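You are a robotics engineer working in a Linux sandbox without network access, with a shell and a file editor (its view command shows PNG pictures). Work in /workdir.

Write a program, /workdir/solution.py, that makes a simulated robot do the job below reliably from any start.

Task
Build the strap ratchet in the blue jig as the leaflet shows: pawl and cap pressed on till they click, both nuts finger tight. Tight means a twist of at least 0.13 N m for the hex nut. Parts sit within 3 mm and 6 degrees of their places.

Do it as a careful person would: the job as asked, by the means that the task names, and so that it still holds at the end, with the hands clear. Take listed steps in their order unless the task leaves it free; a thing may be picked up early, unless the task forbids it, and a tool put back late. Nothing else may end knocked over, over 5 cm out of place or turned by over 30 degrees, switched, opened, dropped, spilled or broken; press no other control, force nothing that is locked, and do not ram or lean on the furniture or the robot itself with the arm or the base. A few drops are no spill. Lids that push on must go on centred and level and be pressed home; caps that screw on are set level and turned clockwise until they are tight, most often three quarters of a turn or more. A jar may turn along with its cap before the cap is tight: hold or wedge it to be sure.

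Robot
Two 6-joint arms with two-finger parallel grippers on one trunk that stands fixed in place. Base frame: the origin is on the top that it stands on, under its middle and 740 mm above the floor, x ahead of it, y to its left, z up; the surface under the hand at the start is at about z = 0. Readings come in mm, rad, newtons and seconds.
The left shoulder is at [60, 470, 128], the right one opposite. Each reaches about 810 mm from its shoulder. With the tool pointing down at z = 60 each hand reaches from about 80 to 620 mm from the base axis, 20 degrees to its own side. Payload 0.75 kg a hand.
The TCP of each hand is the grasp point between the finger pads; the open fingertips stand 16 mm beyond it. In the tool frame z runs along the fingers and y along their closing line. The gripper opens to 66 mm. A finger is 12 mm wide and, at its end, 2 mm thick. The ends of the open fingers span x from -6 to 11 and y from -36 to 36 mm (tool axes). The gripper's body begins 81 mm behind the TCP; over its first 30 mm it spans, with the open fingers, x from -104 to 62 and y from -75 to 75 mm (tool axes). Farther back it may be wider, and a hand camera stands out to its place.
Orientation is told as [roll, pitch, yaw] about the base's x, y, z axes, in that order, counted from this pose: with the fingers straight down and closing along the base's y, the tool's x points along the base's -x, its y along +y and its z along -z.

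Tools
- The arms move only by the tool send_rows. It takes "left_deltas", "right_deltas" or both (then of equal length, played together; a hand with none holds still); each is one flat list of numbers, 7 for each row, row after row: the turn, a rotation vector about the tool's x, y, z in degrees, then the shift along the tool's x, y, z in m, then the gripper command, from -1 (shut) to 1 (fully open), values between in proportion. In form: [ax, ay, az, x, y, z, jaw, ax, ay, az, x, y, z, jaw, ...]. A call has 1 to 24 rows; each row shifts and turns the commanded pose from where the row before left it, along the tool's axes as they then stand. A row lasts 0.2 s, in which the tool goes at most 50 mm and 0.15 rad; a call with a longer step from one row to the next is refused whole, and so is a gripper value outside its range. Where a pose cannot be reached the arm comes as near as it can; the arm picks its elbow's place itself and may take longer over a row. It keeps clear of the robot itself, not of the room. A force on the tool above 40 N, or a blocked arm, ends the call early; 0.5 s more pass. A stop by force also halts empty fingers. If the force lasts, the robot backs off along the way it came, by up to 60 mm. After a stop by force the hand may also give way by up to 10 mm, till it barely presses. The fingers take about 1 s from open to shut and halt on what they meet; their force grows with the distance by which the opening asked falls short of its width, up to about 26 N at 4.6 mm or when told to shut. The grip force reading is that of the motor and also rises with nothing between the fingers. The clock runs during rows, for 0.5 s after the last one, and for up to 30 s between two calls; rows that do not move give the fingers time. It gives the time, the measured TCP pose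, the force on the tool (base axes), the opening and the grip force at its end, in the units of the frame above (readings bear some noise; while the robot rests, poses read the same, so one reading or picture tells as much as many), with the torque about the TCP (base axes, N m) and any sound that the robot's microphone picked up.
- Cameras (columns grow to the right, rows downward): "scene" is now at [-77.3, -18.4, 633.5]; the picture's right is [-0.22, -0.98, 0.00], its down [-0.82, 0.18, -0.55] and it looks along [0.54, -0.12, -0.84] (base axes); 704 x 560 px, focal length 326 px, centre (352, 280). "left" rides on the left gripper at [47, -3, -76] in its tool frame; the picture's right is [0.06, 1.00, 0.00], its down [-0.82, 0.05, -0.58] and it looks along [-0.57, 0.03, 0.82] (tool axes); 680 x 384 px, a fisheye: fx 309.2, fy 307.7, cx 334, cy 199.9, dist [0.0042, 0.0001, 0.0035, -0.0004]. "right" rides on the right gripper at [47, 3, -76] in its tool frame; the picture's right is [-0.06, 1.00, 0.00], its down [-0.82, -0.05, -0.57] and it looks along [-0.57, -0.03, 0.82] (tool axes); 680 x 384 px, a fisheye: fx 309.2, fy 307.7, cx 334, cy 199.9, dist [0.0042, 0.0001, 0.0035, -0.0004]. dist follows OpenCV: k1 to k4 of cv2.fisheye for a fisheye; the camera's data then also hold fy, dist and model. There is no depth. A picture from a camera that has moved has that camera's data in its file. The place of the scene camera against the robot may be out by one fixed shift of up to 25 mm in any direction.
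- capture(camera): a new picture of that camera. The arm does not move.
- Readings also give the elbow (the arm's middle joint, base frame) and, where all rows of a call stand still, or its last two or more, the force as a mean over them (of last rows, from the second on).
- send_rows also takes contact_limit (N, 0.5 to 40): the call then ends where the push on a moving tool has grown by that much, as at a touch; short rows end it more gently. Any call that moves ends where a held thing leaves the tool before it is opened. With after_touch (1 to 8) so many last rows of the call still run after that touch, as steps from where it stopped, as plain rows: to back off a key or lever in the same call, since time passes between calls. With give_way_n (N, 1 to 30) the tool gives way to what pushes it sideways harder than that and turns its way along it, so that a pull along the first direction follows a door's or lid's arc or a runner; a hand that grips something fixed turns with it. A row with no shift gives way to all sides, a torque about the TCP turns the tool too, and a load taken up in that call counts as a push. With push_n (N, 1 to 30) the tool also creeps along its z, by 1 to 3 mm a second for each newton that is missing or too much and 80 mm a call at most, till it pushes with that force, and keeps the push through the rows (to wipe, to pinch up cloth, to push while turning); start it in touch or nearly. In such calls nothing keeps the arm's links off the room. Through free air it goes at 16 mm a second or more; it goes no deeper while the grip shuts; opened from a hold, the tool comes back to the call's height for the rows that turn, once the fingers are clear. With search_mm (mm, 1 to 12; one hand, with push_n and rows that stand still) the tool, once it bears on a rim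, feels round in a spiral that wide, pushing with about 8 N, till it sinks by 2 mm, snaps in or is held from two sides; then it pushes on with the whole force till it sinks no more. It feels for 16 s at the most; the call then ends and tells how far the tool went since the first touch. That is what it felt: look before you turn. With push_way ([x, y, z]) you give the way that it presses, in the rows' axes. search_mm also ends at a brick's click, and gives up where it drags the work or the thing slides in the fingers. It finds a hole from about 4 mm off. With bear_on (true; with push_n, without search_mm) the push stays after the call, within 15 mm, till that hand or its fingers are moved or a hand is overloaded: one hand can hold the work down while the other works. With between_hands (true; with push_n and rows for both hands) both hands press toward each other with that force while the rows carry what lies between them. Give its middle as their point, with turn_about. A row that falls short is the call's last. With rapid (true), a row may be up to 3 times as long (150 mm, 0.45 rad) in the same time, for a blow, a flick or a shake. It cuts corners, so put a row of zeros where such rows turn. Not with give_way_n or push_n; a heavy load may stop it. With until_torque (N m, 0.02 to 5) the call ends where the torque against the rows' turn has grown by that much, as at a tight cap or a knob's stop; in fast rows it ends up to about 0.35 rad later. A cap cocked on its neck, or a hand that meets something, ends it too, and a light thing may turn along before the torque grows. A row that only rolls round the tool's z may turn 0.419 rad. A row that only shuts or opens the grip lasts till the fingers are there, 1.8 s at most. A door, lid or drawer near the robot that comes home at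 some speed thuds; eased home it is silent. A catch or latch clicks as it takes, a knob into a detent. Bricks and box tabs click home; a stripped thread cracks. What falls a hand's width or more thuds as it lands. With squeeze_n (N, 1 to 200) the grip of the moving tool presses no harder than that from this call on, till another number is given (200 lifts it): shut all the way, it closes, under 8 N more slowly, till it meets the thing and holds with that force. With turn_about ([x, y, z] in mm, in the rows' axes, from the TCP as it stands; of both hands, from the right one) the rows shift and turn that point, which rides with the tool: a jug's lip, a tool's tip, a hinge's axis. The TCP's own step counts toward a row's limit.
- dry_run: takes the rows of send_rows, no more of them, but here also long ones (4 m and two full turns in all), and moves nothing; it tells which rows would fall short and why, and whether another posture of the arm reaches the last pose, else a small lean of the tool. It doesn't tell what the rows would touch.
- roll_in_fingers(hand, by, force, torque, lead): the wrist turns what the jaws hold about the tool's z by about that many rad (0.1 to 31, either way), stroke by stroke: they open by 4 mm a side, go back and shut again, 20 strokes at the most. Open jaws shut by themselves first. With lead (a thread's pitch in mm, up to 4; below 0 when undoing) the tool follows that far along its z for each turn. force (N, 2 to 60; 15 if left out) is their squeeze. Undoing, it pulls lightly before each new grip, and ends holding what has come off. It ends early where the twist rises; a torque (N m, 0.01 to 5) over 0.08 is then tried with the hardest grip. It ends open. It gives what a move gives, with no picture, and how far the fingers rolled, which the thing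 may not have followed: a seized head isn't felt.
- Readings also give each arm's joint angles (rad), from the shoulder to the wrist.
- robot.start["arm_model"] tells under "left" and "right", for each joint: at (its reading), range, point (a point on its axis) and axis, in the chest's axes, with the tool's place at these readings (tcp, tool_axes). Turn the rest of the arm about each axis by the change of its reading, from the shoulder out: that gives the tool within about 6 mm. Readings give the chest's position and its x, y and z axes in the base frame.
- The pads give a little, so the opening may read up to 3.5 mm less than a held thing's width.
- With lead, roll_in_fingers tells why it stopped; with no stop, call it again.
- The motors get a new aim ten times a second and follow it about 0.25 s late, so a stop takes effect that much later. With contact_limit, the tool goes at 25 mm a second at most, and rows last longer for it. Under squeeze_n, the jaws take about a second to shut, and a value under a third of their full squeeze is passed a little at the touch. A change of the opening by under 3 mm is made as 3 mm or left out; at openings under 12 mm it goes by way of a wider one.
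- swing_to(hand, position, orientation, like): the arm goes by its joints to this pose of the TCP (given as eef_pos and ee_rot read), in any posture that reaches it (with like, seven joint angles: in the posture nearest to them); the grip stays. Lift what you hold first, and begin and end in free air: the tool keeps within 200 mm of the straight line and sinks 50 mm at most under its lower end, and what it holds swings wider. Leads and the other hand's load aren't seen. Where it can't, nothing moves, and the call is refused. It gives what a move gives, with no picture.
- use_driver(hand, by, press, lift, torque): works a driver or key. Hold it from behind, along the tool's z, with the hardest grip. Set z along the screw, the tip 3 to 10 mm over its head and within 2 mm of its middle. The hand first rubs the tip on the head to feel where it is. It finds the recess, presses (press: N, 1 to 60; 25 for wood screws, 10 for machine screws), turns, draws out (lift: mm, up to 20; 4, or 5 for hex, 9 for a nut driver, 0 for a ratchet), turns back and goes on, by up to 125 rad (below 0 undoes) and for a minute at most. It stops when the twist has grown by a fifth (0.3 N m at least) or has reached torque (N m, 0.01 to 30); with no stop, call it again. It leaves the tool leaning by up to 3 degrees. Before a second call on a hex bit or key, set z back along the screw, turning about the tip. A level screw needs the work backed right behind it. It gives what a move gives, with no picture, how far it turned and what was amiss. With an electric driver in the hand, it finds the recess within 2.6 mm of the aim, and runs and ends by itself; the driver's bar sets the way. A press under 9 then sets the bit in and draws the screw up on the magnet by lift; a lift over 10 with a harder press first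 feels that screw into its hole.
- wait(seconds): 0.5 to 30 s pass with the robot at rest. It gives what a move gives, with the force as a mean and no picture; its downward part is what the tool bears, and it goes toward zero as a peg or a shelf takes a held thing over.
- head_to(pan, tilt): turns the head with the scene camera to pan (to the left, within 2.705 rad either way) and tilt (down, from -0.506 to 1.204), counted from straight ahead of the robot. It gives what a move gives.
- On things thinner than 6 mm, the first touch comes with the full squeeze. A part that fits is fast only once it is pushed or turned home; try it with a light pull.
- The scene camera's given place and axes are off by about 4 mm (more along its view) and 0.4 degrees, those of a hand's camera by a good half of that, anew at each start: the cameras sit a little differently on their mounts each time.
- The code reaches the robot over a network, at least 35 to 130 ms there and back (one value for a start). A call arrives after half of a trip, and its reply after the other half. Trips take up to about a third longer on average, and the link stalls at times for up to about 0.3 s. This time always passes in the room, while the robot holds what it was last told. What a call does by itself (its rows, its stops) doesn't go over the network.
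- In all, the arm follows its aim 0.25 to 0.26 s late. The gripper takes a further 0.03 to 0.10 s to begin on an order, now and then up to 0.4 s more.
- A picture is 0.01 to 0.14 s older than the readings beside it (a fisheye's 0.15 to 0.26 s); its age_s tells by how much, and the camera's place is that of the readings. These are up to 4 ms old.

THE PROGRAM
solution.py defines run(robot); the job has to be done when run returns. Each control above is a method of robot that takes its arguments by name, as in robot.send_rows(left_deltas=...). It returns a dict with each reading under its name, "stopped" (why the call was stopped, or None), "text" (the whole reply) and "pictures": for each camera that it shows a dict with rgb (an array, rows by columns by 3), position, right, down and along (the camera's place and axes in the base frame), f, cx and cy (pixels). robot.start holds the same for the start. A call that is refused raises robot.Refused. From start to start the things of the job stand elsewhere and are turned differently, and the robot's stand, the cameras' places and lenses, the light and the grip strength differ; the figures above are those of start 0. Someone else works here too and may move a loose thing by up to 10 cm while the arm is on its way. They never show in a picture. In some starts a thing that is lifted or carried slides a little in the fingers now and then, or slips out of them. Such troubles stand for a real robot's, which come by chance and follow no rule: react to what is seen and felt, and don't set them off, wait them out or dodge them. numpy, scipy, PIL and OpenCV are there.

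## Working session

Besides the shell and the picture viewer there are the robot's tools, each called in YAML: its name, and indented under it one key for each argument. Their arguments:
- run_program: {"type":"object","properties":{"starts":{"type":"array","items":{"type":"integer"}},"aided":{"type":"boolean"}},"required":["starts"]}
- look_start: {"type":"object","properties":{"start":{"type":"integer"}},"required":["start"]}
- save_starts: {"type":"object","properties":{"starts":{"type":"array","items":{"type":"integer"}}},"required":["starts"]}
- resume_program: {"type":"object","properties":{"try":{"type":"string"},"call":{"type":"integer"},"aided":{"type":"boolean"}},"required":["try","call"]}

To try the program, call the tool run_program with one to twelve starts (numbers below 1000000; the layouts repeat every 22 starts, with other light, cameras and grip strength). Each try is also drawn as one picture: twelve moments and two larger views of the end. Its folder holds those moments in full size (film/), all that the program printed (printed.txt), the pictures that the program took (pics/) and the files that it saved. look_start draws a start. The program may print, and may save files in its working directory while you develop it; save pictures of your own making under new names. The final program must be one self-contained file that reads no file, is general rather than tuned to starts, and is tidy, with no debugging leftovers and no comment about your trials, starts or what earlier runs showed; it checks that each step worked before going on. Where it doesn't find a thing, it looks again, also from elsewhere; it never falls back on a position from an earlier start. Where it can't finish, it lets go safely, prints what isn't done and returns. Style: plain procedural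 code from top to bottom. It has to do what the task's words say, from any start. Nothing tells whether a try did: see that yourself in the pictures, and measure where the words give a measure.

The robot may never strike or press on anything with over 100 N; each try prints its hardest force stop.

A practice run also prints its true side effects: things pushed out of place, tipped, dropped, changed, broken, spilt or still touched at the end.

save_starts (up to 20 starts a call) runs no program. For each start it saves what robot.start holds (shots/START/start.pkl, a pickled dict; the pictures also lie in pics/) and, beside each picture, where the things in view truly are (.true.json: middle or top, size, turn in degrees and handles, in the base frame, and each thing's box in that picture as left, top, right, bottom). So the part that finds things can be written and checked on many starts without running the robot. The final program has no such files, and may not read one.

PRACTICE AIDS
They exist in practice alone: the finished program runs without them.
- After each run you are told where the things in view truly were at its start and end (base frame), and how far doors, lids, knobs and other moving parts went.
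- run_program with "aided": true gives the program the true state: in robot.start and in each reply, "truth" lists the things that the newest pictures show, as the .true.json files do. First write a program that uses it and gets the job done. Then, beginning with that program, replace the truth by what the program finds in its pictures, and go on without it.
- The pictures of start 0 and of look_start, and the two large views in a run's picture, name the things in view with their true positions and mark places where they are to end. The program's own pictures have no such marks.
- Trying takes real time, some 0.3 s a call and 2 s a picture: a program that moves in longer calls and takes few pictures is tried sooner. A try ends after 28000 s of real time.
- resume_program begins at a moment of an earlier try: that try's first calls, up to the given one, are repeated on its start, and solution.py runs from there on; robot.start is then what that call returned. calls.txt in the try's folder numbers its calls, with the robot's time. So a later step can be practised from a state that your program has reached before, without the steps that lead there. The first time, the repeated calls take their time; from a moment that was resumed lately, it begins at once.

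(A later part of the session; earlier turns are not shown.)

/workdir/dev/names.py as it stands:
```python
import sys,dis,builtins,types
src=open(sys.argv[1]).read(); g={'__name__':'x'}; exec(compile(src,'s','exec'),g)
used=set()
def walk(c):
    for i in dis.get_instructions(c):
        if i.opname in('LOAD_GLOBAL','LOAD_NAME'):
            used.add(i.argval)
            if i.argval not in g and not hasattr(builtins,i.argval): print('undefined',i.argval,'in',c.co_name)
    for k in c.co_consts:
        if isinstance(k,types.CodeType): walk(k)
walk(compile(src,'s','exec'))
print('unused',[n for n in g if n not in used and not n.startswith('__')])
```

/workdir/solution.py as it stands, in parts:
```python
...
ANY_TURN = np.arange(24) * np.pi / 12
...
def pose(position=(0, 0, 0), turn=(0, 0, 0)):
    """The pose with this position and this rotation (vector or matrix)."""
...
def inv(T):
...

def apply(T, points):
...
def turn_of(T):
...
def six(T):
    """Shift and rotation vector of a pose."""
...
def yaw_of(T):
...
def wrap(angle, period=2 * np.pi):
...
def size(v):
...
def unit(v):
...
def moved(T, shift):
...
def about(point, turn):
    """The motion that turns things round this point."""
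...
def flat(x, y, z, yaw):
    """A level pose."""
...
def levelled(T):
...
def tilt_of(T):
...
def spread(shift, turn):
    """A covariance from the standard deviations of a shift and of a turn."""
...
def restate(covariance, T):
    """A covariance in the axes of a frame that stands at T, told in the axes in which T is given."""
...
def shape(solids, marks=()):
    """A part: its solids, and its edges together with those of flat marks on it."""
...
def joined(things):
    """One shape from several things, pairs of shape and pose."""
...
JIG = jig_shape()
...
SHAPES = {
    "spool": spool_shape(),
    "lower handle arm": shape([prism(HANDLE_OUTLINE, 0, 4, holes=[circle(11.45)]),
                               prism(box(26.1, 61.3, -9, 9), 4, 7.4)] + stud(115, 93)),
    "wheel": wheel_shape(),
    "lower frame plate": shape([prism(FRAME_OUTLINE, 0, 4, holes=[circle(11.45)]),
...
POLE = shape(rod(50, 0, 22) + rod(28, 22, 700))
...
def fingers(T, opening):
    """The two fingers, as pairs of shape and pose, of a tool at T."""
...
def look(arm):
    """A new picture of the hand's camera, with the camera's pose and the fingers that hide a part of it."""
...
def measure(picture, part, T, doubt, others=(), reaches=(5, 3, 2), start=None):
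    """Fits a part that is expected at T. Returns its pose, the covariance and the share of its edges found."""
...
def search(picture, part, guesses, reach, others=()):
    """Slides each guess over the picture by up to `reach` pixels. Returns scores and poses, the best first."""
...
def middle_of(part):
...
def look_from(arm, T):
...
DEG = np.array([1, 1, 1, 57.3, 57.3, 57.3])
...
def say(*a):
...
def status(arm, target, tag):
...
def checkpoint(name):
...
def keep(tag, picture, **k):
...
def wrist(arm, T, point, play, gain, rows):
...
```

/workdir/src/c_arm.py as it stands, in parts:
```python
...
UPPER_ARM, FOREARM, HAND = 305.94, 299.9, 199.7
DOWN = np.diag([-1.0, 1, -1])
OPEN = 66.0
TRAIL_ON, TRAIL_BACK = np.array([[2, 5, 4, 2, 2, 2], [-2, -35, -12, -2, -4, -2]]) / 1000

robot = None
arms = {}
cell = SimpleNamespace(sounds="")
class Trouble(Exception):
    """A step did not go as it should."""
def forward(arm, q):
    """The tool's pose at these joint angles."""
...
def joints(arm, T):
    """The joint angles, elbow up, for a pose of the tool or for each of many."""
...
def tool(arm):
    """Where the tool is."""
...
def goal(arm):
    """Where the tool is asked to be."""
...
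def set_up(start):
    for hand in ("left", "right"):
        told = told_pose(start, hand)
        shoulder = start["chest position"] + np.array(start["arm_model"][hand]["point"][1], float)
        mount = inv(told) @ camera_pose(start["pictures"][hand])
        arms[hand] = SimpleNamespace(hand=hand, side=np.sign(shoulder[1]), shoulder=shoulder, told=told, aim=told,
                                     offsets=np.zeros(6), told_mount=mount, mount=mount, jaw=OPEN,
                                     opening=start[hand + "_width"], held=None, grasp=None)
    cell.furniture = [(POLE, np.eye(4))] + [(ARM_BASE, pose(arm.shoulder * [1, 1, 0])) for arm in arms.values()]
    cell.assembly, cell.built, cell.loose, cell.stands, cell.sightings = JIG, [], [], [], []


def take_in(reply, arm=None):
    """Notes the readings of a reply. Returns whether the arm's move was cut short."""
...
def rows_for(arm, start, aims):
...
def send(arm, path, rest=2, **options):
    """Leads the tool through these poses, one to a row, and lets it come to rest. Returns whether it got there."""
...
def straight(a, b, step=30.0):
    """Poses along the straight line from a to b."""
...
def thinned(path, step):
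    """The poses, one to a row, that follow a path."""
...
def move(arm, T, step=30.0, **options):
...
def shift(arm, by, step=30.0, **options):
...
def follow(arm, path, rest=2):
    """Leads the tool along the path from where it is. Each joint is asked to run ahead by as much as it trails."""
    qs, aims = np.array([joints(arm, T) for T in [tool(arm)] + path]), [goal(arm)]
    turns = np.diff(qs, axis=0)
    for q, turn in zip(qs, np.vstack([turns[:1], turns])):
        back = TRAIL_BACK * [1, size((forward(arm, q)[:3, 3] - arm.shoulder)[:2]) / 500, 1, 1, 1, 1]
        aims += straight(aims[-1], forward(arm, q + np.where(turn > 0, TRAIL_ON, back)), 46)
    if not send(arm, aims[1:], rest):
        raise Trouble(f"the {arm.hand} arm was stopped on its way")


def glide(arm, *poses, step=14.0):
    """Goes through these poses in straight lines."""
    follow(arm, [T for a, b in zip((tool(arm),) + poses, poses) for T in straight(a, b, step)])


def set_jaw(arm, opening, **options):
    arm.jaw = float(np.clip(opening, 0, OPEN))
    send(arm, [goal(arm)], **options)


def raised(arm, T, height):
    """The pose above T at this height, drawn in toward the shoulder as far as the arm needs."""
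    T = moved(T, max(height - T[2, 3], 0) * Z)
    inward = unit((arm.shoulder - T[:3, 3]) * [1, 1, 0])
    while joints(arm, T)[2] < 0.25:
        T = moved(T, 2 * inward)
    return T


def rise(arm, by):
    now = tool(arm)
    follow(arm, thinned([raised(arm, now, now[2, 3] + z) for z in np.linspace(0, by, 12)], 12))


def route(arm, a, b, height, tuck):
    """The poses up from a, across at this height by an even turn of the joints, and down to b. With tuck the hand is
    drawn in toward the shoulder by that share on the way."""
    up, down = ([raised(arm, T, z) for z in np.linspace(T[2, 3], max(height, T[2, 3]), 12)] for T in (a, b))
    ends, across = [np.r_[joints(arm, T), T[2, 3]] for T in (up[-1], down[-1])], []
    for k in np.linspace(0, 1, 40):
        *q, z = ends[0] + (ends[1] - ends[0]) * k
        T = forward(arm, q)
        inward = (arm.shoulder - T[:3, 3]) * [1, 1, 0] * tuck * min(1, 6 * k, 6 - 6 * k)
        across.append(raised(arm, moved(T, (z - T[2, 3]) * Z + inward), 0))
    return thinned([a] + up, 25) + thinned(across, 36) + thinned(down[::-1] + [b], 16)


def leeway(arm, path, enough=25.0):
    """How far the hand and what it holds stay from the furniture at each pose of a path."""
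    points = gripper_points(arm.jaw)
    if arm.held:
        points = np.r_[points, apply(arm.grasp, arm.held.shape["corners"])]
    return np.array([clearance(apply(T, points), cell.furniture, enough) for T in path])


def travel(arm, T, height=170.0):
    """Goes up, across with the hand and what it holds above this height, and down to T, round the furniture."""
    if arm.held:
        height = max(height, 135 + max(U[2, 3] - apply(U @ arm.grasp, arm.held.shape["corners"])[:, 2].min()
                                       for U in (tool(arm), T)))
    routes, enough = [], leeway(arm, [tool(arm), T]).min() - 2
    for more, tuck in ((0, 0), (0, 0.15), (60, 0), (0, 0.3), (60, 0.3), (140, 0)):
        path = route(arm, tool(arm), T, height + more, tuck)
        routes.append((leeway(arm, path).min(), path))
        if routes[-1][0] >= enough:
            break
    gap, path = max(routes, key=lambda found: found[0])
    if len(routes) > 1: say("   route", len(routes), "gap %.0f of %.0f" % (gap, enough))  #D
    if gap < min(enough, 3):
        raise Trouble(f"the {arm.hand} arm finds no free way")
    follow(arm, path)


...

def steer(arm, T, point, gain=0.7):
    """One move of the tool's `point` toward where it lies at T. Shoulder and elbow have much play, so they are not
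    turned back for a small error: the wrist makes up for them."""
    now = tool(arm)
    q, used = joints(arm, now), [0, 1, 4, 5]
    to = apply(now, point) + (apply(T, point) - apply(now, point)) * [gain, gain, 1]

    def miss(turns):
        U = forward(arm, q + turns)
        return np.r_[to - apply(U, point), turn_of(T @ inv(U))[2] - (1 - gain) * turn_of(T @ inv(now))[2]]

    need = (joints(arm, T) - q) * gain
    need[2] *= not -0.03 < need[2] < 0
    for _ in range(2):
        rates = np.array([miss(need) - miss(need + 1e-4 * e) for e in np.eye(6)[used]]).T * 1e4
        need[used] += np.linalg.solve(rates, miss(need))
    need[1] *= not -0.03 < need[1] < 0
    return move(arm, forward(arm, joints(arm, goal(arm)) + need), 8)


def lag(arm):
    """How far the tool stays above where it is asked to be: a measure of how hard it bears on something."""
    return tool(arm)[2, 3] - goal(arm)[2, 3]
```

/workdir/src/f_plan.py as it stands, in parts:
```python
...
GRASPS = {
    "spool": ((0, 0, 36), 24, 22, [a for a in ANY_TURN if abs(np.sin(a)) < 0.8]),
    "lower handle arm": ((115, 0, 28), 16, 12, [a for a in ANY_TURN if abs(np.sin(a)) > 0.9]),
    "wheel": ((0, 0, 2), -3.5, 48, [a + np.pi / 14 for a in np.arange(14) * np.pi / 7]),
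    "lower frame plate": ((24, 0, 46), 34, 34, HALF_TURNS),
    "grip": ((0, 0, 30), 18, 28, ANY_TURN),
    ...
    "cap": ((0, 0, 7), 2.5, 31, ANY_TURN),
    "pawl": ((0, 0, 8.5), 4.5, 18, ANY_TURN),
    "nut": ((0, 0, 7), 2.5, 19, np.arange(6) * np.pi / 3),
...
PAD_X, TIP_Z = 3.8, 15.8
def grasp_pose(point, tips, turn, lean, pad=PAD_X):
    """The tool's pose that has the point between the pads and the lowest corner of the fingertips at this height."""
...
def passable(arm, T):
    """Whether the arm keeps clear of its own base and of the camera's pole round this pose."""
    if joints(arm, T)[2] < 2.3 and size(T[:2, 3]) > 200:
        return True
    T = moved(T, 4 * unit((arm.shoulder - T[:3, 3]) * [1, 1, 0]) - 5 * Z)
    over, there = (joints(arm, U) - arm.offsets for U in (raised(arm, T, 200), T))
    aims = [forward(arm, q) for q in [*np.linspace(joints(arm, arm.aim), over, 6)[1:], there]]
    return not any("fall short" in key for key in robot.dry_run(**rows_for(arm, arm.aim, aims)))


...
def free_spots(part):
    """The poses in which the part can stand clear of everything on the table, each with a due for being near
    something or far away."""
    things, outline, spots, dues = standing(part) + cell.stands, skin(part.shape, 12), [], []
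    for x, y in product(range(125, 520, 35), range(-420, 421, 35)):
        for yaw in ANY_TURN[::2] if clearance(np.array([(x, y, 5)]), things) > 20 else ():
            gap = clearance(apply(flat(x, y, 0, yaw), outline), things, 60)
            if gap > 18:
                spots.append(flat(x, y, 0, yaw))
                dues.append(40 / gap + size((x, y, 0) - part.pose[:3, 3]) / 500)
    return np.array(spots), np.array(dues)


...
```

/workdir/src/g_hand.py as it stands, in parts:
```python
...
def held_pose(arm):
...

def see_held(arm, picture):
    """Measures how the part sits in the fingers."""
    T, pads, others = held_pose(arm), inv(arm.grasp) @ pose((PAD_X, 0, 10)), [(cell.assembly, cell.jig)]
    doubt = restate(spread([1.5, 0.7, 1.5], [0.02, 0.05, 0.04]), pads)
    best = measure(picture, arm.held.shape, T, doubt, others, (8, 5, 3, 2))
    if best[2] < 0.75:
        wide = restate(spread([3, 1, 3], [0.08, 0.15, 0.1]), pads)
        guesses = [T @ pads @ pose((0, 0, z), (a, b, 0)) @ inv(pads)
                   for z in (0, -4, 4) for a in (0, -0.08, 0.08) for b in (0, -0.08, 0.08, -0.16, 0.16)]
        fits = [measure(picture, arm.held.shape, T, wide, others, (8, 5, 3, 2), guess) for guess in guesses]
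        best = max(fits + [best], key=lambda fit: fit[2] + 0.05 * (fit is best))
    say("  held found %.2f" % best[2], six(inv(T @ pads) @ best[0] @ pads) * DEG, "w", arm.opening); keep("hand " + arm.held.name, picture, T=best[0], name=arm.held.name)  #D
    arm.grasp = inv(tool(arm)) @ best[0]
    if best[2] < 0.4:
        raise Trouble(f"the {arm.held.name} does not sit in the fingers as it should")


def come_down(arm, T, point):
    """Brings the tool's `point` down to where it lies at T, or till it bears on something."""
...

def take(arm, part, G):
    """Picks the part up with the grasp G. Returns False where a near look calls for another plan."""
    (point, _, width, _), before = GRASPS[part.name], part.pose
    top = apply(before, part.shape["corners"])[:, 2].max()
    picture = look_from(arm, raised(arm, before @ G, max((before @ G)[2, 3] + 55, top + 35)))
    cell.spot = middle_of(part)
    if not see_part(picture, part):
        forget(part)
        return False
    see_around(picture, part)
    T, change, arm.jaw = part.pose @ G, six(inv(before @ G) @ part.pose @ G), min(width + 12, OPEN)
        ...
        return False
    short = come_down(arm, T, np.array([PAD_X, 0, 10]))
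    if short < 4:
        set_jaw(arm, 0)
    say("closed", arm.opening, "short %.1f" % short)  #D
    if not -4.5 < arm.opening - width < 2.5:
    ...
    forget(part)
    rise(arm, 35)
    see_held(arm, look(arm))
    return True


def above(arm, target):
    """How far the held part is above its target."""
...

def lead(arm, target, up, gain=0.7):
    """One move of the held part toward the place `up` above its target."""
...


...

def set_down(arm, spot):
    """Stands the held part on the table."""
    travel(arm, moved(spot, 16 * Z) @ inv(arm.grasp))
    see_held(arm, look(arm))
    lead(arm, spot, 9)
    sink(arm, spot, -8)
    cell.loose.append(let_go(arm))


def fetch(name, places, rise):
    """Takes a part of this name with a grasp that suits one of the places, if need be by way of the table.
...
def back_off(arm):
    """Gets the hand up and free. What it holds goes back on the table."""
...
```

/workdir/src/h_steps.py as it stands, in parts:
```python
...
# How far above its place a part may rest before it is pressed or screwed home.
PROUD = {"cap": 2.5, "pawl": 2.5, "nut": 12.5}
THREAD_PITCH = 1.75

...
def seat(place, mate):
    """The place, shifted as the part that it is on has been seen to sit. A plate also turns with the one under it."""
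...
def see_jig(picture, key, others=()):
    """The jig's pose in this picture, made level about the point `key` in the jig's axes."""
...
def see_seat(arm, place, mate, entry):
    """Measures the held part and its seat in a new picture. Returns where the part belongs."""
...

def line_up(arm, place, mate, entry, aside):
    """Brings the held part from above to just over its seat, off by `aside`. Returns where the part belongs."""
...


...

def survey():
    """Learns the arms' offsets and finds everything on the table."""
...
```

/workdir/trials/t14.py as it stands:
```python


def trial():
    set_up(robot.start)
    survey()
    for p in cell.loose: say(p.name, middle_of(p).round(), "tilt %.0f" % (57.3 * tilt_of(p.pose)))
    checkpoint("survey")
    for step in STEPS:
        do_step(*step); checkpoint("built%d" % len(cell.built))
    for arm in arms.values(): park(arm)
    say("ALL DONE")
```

```bash
cd /workdir
cat > lg.sh <<'E'
#!/usr/bin/env python3
import sys,re,glob
run=sys.argv[1]; a=int(sys.argv[2]) if len(sys.argv)>2 else 0; b=int(sys.argv[3]) if len(sys.argv)>3 else 10**9; pat=sys.argv[4] if len(sys.argv)>4 else '.'
cap=int(sys.argv[5]) if len(sys.argv)>5 else 60
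n=0;out=[]
for l in open(f'/workdir/runs/{run}/log.txt'):
    m=re.match(r'\[(\d+) ',l)
    if m: n=int(m.group(1))
    l=re.sub(r'np.float64\(([^)]*)\)',r'\1',l.rstrip()); l=re.sub(' +',' ',l).replace('[ ','['); l=re.sub(r'^\[(\d+) \d+s\]',r'\1',l); l=re.sub(r'(\d\.\d)\d(?=[ \]])',r'\1',l) if re.search('lead|sink|down|put|wig',l) else l
    if a<=n<=b and re.search(pat,l): out.append(l[:160])
print('\n'.join(out[:cap])+('\n... %d more'%(len(out)-cap) if len(out)>cap else ''))
E
python3 - <<'E'
def sub(f,a,b):
    s=open(f).read(); assert s.count(a)==1,(f,a,s.count(a)); open(f,'w').write(s.replace(a,b))
def cut(f,a,b,new):
    s=open(f).read(); i=s.index(a); j=s.index(b,i) if b else len(s); open(f,'w').write(s[:i]+new+s[j:])
f='src/c_arm.py'
sub(f,'''TRAIL_ON, TRAIL_BACK = np.array([[2, 5, 4, 2, 2, 2], [-2, -35, -12, -2, -4, -2]]) / 1000
''','''# How far ahead each joint has to be asked when it turns forward and back. Shoulder and elbow sag and have much play,
# so the tool comes to its place only where both turn forward at the end.
AHEAD_ON, AHEAD_BACK = np.array([[0, -3, -3, 0, 0, 0], [0, -36, -20, 0, 0, 0]]) / 1000
''')
sub(f,'''    cell.furniture = [(POLE''','''        take_in(robot.swing_to(hand=hand, position=start[hand + "_eef_pos"], orientation=start[hand + "_ee_rot"]))
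    cell.furniture = [(POLE''')
sub(f,'back = TRAIL_BACK *','back = AHEAD_BACK *')
sub(f,'np.where(turn > 0, TRAIL_ON, back)','np.where(turn > 0, AHEAD_ON, back)')
cut(f,'def glide(','def set_jaw','')
cut(f,'def raised(','def rise(','''def raised(arm, T, height):
    """The pose above T at this height, swung and drawn in so far that the shoulder turns forward on the way down."""
    up = max(height - T[2, 3], 0)
    shoulder, inward = joints(arm, T)[1] - 0.0007 * min(up, 50), unit((arm.shoulder - T[:3, 3]) * [1, 1, 0])
    T, share = moved(T, up * Z), np.clip(up / 40 - 1.5, 0, 1)
    while joints(arm, T)[2] < 0.25 or joints(arm, T)[1] > shoulder + 1e-6:
        T = moved(about(T[:3, 3], 0.002 * (1 - 0.7 * share) * np.cross(Z, inward)) @ T, share * inward)
    return T


def descent(arm, T, height):
    """The poses, one to a row, down from this height to T, slowing down at the end."""
    return [raised(arm, T, T[2, 3] + up) for up in [*np.arange(height - T[2, 3], 40, -18), 30, 18, 9, 3, 0]]


def come_to(arm, T):
    """Comes down to T, from a little above it."""
    path = descent(arm, T, tool(arm)[2, 3])
    follow(arm, straight(tool(arm), path[0], 12) + path[1:])


''')
cut(f,'def route(','def leeway','''def route(arm, a, b, height, tuck):
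    """The poses up from a, across at this height by an even turn of the joints, and down to b. With tuck the hand is
    drawn in toward the shoulder by that share on the way."""
    up, down = [raised(arm, a, z) for z in np.linspace(a[2, 3], max(height, a[2, 3]), 12)], descent(arm, b, height)
    ends, across = [np.r_[joints(arm, T), T[2, 3]] for T in (up[-1], down[0])], []
    for k in np.linspace(0, 1, 40):
        *q, z = ends[0] + (ends[1] - ends[0]) * k
        T = forward(arm, q)
        inward = (arm.shoulder - T[:3, 3]) * [1, 1, 0] * tuck * min(1, 6 * k, 6 - 6 * k)
        across.append(raised(arm, moved(T, (z - T[2, 3]) * Z + inward), 0))
    return thinned([a] + up, 25) + thinned(across, 36) + down[1:]


''')
cut(f,'def steer(','def lag(','''def steer(arm, T, point):
    """One small move of the tool's `point` toward where it lies at T: sideways by the wrist, down by the shoulder."""
    now = tool(arm)
    q, asked, to, used = joints(arm, now), joints(arm, goal(arm)), apply(T, point), [1, 3, 4, 5]

    def miss(turns):
        U = forward(arm, q + turns)
        return np.r_[to - apply(U, point), turn_of(T @ inv(U))[2]]

    need = np.zeros(6)
    rates = np.array([miss(need) - miss(1e-4 * e) for e in np.eye(6)[used]]).T * 1e4
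    need[used] = np.linalg.solve(rates, miss(need))
    if need[1] < 0.001:
        need[1], need[3:] = 0, np.linalg.solve(rates[[0, 1, 3], 1:], miss(0)[[0, 1, 3]])
    else:
        need[1] += max(q[1] - asked[1] - 0.008, 0)
    return move(arm, forward(arm, asked + need), 8)


def wiggle(arm, radius):
    """Leads the fingertips round in a small circle, by the wrist."""
    start, angles = goal(arm), np.arange(14) * np.pi / 4
    turns = radius / HAND * np.minimum(angles / 2 + 0.5, 1)[:, None] * np.c_[np.cos(angles), np.sin(angles), 0 * angles]
    send(arm, [start @ about(-HAND * Z, turn) for turn in turns] + [start])


''')
f='src/f_plan.py'
sub(f,'''    return not any("fall short" in key for key in robot.dry_run(**rows_for(arm, arm.aim, aims)))''',
'''    answer = robot.dry_run(**rows_for(arm, arm.aim, aims))["text"]
    return "fall short" not in answer or "other arm" in answer''')
sub(f,'"pawl": ((0, 0, 8.5), 4.5, 18, ANY_TURN),','"pawl": ((0, 0, 8.5), 4.5, 18, [a for a in ANY_TURN if abs(np.sin(a + 0.35)) < 0.6]),')
sub(f,'''                dues.append(40 / gap + size((x, y, 0) - part.pose[:3, 3]) / 500)''',
'''                far = size((x, y, 0) - part.pose[:3, 3])
                dues.append(40 / gap + far / 500 + 2 * (far < 25))''')
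f='src/g_hand.py'
cut(f,'def see_held(','def take(','''def see_held(arm, picture, afresh=False):
    """Measures how the part sits in the fingers."""
    T, pads, others = held_pose(arm), inv(arm.grasp) @ pose((PAD_X, 0, 10)), [(cell.assembly, cell.jig)]
    part, doubt = arm.held.shape, restate(spread([1.5, 0.7, 1.5], [0.02, 0.05, 0.04]), pads)
    best = measure(picture, part, T, doubt, others, (8, 5, 3, 2))
    if best[2] < 0.75 or afresh:
        wide = restate(spread([3, 1, 3], [0.08, 0.15, 0.15]), pads)
        guesses = [T @ pads @ pose((x, 0, z), b * Y) @ inv(pads)
                   for x, z in ((0, 0), (0, -4), (0, 4), (-3, 0), (3, 0)) for b in np.arange(-3, 4) * 0.1]
        guesses += [best[0] @ about(np.array(GRASPS[arm.held.name][0]), a * Z) for a in np.arange(-9, 10) * 0.1]
        fits = [measure(picture, part, guess, wide, others, (8, 5, 3, 2))
                for _, guess in search(picture, part, guesses, 0, others)[:8]]
        best = max(fits + [best], key=lambda fit: fit[2] + 0.06 * (fit is best))
    say("  held found %.2f" % best[2], six(inv(T @ pads) @ best[0] @ pads) * DEG, "w", arm.opening); keep("hand " + arm.held.name, picture, T=best[0], name=arm.held.name)  #D
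    arm.grasp = inv(tool(arm)) @ best[0]
    if best[2] < 0.4:
        raise Trouble(f"the {arm.held.name} does not sit in the fingers as it should")


def home_in(arm, T, point):
    """Steers the tool's `point` down to where it lies at T, or till it bears on something. Returns how far above
    that it stays."""
    for count in range(7):
        off = apply(tool(arm), point) - apply(T, point)
        say("   down", off, "lag %.1f" % lag(arm))  #D
        if off[2] < 1.2 and size(off[:2]) < 0.9 + 0.15 * count or lag(arm) > 7:
            break
        steer(arm, moved(T, max(off[2] - 5, 0) * Z), point)
    return apply(tool(arm), point)[2] - apply(T, point)[2]


''')
sub(f,'''    short = come_down(arm, T, np.array([PAD_X, 0, 10]))
    if short < 4:''','''    come_to(arm, moved(T, 4 * Z))
    short = home_in(arm, T, np.array([PAD_X, 0, 10]))
    if short < 4:''')
sub(f,'''    rise(arm, 35)
    see_held(arm, look(arm))''','''    rise(arm, 35)
    see_held(arm, look(arm), afresh=True)''')
cut(f,'def lead(','def set_down(','''def lead(arm, target, up):
    """One small move of the held part toward the place `up` above its target."""
    steer(arm, moved(target, up * Z) @ inv(arm.grasp), arm.grasp[:3, 3])
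    status(arm, target, "   lead %.0f" % up)  #D


def sink(arm, target, to, step=3.0, firm=3.5):
    """Lowers the held part till it is `to` above its target, or till it bears on something so that the tool stays
    behind by `firm`. Returns whether it got there."""
    free = max(lag(arm), 0)
    while above(arm, target) > to:
        before = above(arm, target)
        depth = min(step, before - to + 2)
        if not shift(arm, -depth * Z, 8):
            return False
        status(arm, target, "   sink")  #D
        if before - above(arm, target) > max(0.6 * depth, depth - 4):
            free = max(lag(arm), 0)
        elif lag(arm) - free > firm:
            return False
    return True


def let_go(arm):
    """Opens the fingers and lifts them clear of the part."""
    part, arm.held = arm.held, None
    part.pose = levelled(held_pose(arm))
    cell.spot = middle_of(part)
    shift(arm, max(lag(arm), 0) * Z, rest=0)
    set_jaw(arm, arm.opening + 10)
    rise(arm, max(apply(part.pose, part.shape["corners"])[:, 2].max() + 30 - tool(arm)[2, 3], 45))
    return part


''')
sub(f,'''    travel(arm, moved(spot, 16 * Z) @ inv(arm.grasp))
    see_held(arm, look(arm))
    lead(arm, spot, 9)
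    sink(arm, spot, -8)
''','''    travel(arm, moved(spot, 14 * Z) @ inv(arm.grasp))
    see_held(arm, look(arm))
    if tilt_of(held_pose(arm)) > 0.04:
        come_to(arm, moved(spot, 10 * Z) @ inv(arm.grasp))
    sink(arm, spot, -8, 4, 2.5)
''')
f='src/h_steps.py'
cut(f,'def line_up(','def survey(','''def line_up(arm, target, up):
    """Brings the held part to `up` above its target, and right over it."""
    off = six(inv(moved(target, up * Z)) @ held_pose(arm))
    if size(off[:2]) > 4.5 or size(off[3:5]) > 0.025 or not -1.5 < off[2] < 12:
        come_to(arm, moved(target, (up + 3) * Z) @ inv(arm.grasp))
        status(arm, target, "   again")  #D
    for count in range(5):
        off = six(inv(target) @ held_pose(arm))
        if off[2] < up + 1.2 and size(off[:2]) < 0.55 + 0.1 * count and abs(off[5]) < 0.015:
            break
        lead(arm, target, max(up, off[2] - 6))


def enter(arm, target, entry):
    """Lowers the held part past the rim of its seat, feeling round where it bears on it. Returns whether it is in."""
    for _ in range(6):
        if above(arm, target) < entry - 3 or lag(arm) > 2.5:
            break
        lead(arm, target, above(arm, target) - 2.5)
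    for radius in (2.0, 3.2, 0):
        if above(arm, target) < entry - 1.2 and sink(arm, target, entry - 3, 2, 2):
            return True
        if radius:
            shift(arm, min(lag(arm) - 3, 1) * Z, rest=0)
            wiggle(arm, radius)
            status(arm, target, "   wiggle")  #D
    return False


def tip_in(arm, target, entry):
    """Sets the spool's flange into its close socket: aslant, near side first. Returns whether it is in."""
    inward = unit((arm.shoulder - cell.jig[:3, 3]) * [1, 1, 0])
    aslant = about(target[:3, 3], TIP * np.cross(Z, inward)) @ target
    line_up(arm, moved(aslant, -1.5 * inward), entry + 3)
    for _ in range(4):
        if above(arm, target) > entry + 0.7 and lag(arm) < 1.5:
            lead(arm, moved(aslant, -1.5 * inward), max(above(arm, target) - 2, entry - 0.3))
    lead(arm, moved(aslant, 0.6 * inward), entry)
    if not enter(arm, moved(aslant, 0.6 * inward), entry):
        return False
    ends = [joints(arm, T) for T in (goal(arm), about(held_pose(arm)[:3, 3], -TIP * np.cross(Z, inward)) @ goal(arm))]
    return send(arm, [forward(arm, q) for q in np.linspace(*ends, 5)])


def put(arm, place, mate, entry):
    """Lowers the held part onto its seat. Where it catches, it is measured, lifted and tried again a little aside.
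    Returns where the part belongs."""
    name = arm.held.name
    inward = unit((arm.shoulder - cell.jig[:3, 3]) * [1, 1, 0])
    T = moved(cell.jig @ seat(place, mate), (entry + 10) * Z)
    travel(arm, about(T[:3, 3], TIP * np.cross(Z, inward) * (name == "spool")) @ T @ inv(arm.grasp))
    target = see_seat(arm, place, mate, entry)
    for attempt in range(6):
        aside = moved(target, 1.0 * (attempt > 1) * np.array([np.cos(2.2 * attempt), np.sin(2.2 * attempt), 0]))
        if name == "spool":
            entered = tip_in(arm, aside, entry)
        elif attempt and above(arm, target) < entry - 4 and tilt_of(held_pose(arm)) < 0.08:
            shift(arm, (lag(arm) - 3) * Z, rest=0)
            wiggle(arm, 2.5)
            entered = True
        else:
            line_up(arm, aside, entry + 3)
            entered = enter(arm, aside, entry)
        if entered and sink(arm, target, 12, 25):
            sink(arm, target, 0.3, 4, 3.5 + attempt)
        target = see_seat(arm, place, mate, max(above(arm, target), 0))
        status(arm, target, "put %d" % attempt)  #D
        if above(arm, target) < PROUD.get(name, 2) and tilt_of(held_pose(arm)) < 0.12:
            return target
    raise Trouble(f"the {name} does not go onto its seat")


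def see_built(picture, name, place, entry):
    """The pose in the jig's axes in which the picture shows the part on its seat, home or not; or None."""
    part = SHAPES[name]
    jig = see_jig(picture, place[:3, 3], [(part, cell.jig @ place)])
    turns = np.arange(-8, 9) * 0.12 if name == "pawl" else (0, 0.12, -0.12, 0.35, -0.35)
    guesses = [jig @ place @ pose(z * Z, a * Z) for z in np.arange(0, entry + 2, 3.0) for a in turns]
    guesses = [jig @ place] + [T for _, T in search(picture, part, guesses, 0, [(cell.assembly, jig)])[:3]]
    doubt = spread([0.7, 0.7, 2], [0.004, 0.004, 0.08])
    fits = [measure(picture, part, T, doubt, [(cell.assembly, jig)], (6, 4, 2)) for T in guesses]
    T, _, found = max(fits, key=lambda fit: fit[2] + 0.05 * (fit is fits[0]))
    say("built", name, np.array([fit[2] for fit in fits]), six(inv(jig @ place) @ T) * DEG); keep("built " + name, picture, T=T, name=name)  #D
    return levelled(inv(jig) @ T) if found > 0.55 else None


def press_home(arm, post, top):
    """Presses on the point `top` with the shut fingertips, harder and harder. Returns whether it has clicked."""
    point = np.array([PAD_X, 0, TIP_Z])
    T, arm.jaw = moved(post, top - apply(post, point)), 0
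    set_jaw(arm, 0, rest=0)
    come_to(arm, moved(T, 6 * Z))
    home_in(arm, moved(T, 1.5 * Z), point)
    for force in (12, 19, 26, 30):
        if "snap" not in cell.sounds:
            down = [float(value) for value in -goal(arm)[2, :3]]
            take_in(robot.send_rows(**rows_for(arm, arm.aim, [arm.aim] * 7), push_n=force, push_way=down))
            arm.aim = arm.told
            say("  push", force, apply(tool(arm), point) - top, arm.force, cell.sounds)  #D
    rise(arm, 45)
    return "snap" in cell.sounds


def roll(arm, by, down=0.0, step=0.3, axis=0.0, **options):
    """Turns the tool clockwise, as seen from above, and lowers it meanwhile. Returns whether it got there."""
    start, shares = goal(arm), np.linspace(0, 1, int(abs(by) / step) + 2)[1:]
    return send(arm, [moved(start, -down * k * Z) @ about(axis * X, by * k * Z) for k in shares], **options)


def see_nut(arm, nut):
    """The pose of the nut on its stud, turned as nearly like the tool as its six sides allow."""
    picture, yaw = look(arm), yaw_of(tool(arm) @ pose(turn=DOWN))
    doubt = spread([1, 1, 1.5], [0.02, 0.02, 0.15])
    fits = [measure(picture, SHAPES["nut"], flat(*nut[:3, 3] + z * Z, yaw + a), doubt, [(cell.assembly, cell.jig)],
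                    (7, 5, 3, 2)) for z in (0, 2) for a in (0, 0.35, -0.35)]
    T, _, found = max(fits, key=lambda fit: fit[2])
    say("   nut %.2f" % found, T[:3, 3] - nut[:3, 3], "to tool", apply(inv(tool(arm)) @ T, 6 * Z), "yaw %.0f" % (57.3 * wrap(yaw_of(T) - yaw, np.pi / 3))); keep("nut", picture, T=T, name="nut")  #D
    if found < 0.45:
        raise Trouble("the nut is not on its stud")
    return flat(*T[:3, 3], yaw + wrap(yaw_of(T) - yaw, np.pi / 3))


def grip_nut(arm, nut, pad):
    """Shuts the open fingers on the nut's flats, with the nut's axis `pad` beside the tool's."""
    T, point = nut @ grasp_pose((0, 0, 7), 5, 0, 0, pad), np.array([pad, 0, TIP_Z])
    off = six(inv(T) @ tool(arm))
    if size(off[:2]) > 6 or size(off[3:5]) > 0.04 or not -6 < off[2] < 3:
        come_to(arm, moved(T, 3 * Z))
    elif abs(off[5]) > 0.05:
        roll(arm, -off[5], rest=1)
    home_in(arm, moved(T, 0.5 * Z), point)
    set_jaw(arm, 0, rest=0)
    if abs(arm.opening - 18) > 2.5:
        raise Trouble("the fingers missed the nut")


def twist(arm):
    return cell.reply[arm.hand + "_wrist_torque"][2]


def stroke(arm, nut, seat_height):
    """Turns the gripped nut as far as the wrist goes, opens the fingers and turns them back. Returns the nut's new
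    pose, and whether it has run freely."""
    by, before = 2.6 - joints(arm, arm.aim)[5], joints(arm, arm.told)[5]
    end = max(nut[2, 3] - by * THREAD_PITCH / (2 * np.pi), seat_height)
    free = roll(arm, by, np.clip(apply(tool(arm), TIP_Z * Z)[2] - end - 5.5, 0, 2), until_torque=0.15)
    nut = moved(nut, -(joints(arm, arm.told)[5] - before) * THREAD_PITCH / (2 * np.pi) * Z)
    say("  stroke", free, "q5 %.2f" % joints(arm, arm.told)[5], "w", arm.opening, "tq", twist(arm), "height %.1f" % (nut[2, 3] - seat_height), "tips %.1f" % (apply(tool(arm), TIP_Z * Z) - nut[:3, 3])[2], "lag %.1f" % lag(arm))  #D
    arm.held, arm.jaw = None, 32
    shift(arm, max(lag(arm) + 5, 0) * Z, rest=3)
    roll(arm, -np.pi / 3 * np.floor((joints(arm, arm.aim)[5] + (2.7 if free else 0.5)) / (np.pi / 3)), step=0.41)
    return see_nut(arm, nut), free


def tighten(arm, nut):
    """Turns the seated nut in small steps till the twist has grown well over what is asked, and opens the fingers.
    Returns whether it did grow so."""
    roll(arm, 0.1)
    friction, twists = twist(arm), [0]
    grip_nut(arm, nut, PAD_X)
    while len(twists) < 22 and min(twists[-2:]) < 0.26:
        roll(arm, 0.025 if twists[-1] > 0.08 else 0.06, axis=PAD_X)
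        twists.append(twist(arm) - friction)
    say("  tighten friction", friction, np.array(twists), "w", arm.opening)  #D
    set_jaw(arm, 32)
    return min(twists[-2:]) >= 0.26


def screw_on(arm, nut, seat_height):
    """Runs the nut down its stud, stroke by stroke, and tightens it. Returns whether it is tight."""
    if arm.held:
        shift(arm, (lag(arm) - 2) * Z)
    else:
        arm.jaw, nut = 32, see_nut(arm, nut)
        grip_nut(arm, nut, 0)
    for _ in range(16):
        nut, free = stroke(arm, nut, seat_height)
        if not free and nut[2, 3] < seat_height + 2:
            if tighten(arm, nut):
                rise(arm, 45)
                return True
            nut = see_nut(arm, nut)
        grip_nut(arm, nut, 0)
    raise Trouble("the nut does not get tight")


def do_step(name, mate, place, turns, entry):
    """Works at a step of the leaflet till the part is seen to sit in its place, and is fast where it has to be."""
    post, fast = None, False
    for _ in range(12):
        try:
            if post is None:
                seated = cell.jig @ seat(place, mate)
                arm, chosen = fetch(name, [seated @ pose(turn=a * Z) for a in turns], entry + 22)
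                post, fast, cell.sounds = chosen @ inv(arm.grasp), name not in FASTENED, ""
                checkpoint("held%d" % len(cell.built))  #D
                target = put(arm, place @ inv(seated) @ chosen, mate, entry)
                post = target @ inv(arm.grasp)
                if name == "nut":
                    fast = screw_on(arm, held_pose(arm), target[2, 3])
                else:
                    let_go(arm)
                set_jaw(arm, OPEN, rest=0)
                picture = look(arm)
            else:
                top = apply(cell.jig @ place, SHAPES[name]["corners"])[:, 2].max()
                picture = look_from(arm, raised(arm, post, max(post[2, 3] + 45, top + 35)))
            T = see_built(picture, name, seat(place, mate), entry)
            if T is None or not sits(name, inv(seat(place, mate)) @ T, turns):
                say("MISPLACED", name)  #D
                post = None
                cell.loose += [SimpleNamespace(name=name, shape=SHAPES[name], pose=cell.jig @ T)] if T is not None else []
            elif fast:
                cell.built.append((SHAPES[name], flat(*T[:2, 3], place[2, 3], yaw_of(T))))
                cell.assembly = joined([(JIG, np.eye(4))] + cell.built)
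                return
            elif name == "nut":
                fast = screw_on(arm, cell.jig @ T, (cell.jig @ place)[2, 3])
            else:
                fast = press_home(arm, post, apply(cell.jig @ T, 13 * Z))
        except Trouble as trouble:
            say("TROUBLE", trouble)  #D
            for each in arms.values():
                post = None if each.held else post
                back_off(each)
    raise Trouble(f"the {name} does not get into its place")


def sits(name, off, turns):
    """Whether a part that is this far off its place sits well enough."""
    turn = wrap(yaw_of(off), 2 * np.pi / len(turns)) * (len(turns) < 3)
    return off[2, 3] < PROUD.get(name, 2) + 0.5 and abs(turn) < 0.08


''')
sub(f,'''PROUD = {"cap": 2.5, "pawl": 2.5, "nut": 12.5}
''','''PROUD = {"spool": 3.5, "cap": 3, "pawl": 3, "nut": 13}
FASTENED = ("cap", "pawl", "nut")
TIP = 0.1
''')
f='src/c_arm.py'
sub(f,'''    routes, enough = [], leeway''','''    if size((T - tool(arm))[:2, 3]) < 20 and size(turn_of(inv(T) @ tool(arm))) < 0.15:
        return follow(arm, straight(tool(arm), T, 14))
    routes, enough = [], leeway''')
E
grep -n "come_down\|glide\|TRAIL" src/*.py; ./mk.sh /workdir/trials/t14.py; python3 dev/names.py solution.py
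```

```text
unused ['_os', 'restore', 'run']
```

```bash
cd /workdir && ls src dev trials && wc -l src/*
```

```text
dev:
bundle.py
cam.py
core.py
det1.py
det2.py
det3.py
det4.py
det5.py
det6.py
det7.py
f1.py
f2.py
f3.py
f4.py
f5.py
fitshape.py
fr.py
fr1.py
fr2.py
h1.py
h2.py
h3.py
jigs.py
kin.py
kv.py
mont.py
names.py
params.py
plan1.py
probe_lib.py
r1.py
r10.py
r11.py
r12.py
r13.py
r14.py
r15.py
r2.py
r3.py
r4.py
r5.py
r6.py
r7.py
r8.py
r9.py
s1.py
s2.py
s3.py
s4.py
s5.py
s6.py
s7.py
t_a.py
v1.py
v2.py
v3.py
v4.py
v5.py
viz.py

src:
a_geom.py
b_parts.py
c_arm.py
d_look.py
e_find.py
f_plan.py
g_hand.py
h_steps.py
z_dev.py

trials:
lib.py
t1.py
t10.py
t11.py
t12.py
t13.py
t14.py
t15.py
t2.py
t3.py
t4.py
t5.py
t6.py
t7.py
t8.py
t9.py
  328 src/a_geom.py
  124 src/b_parts.py
  262 src/c_arm.py
  193 src/d_look.py
  256 src/e_find.py
  110 src/f_plan.py
  186 src/g_hand.py
  324 src/h_steps.py
   62 src/z_dev.py
 1845 total
```

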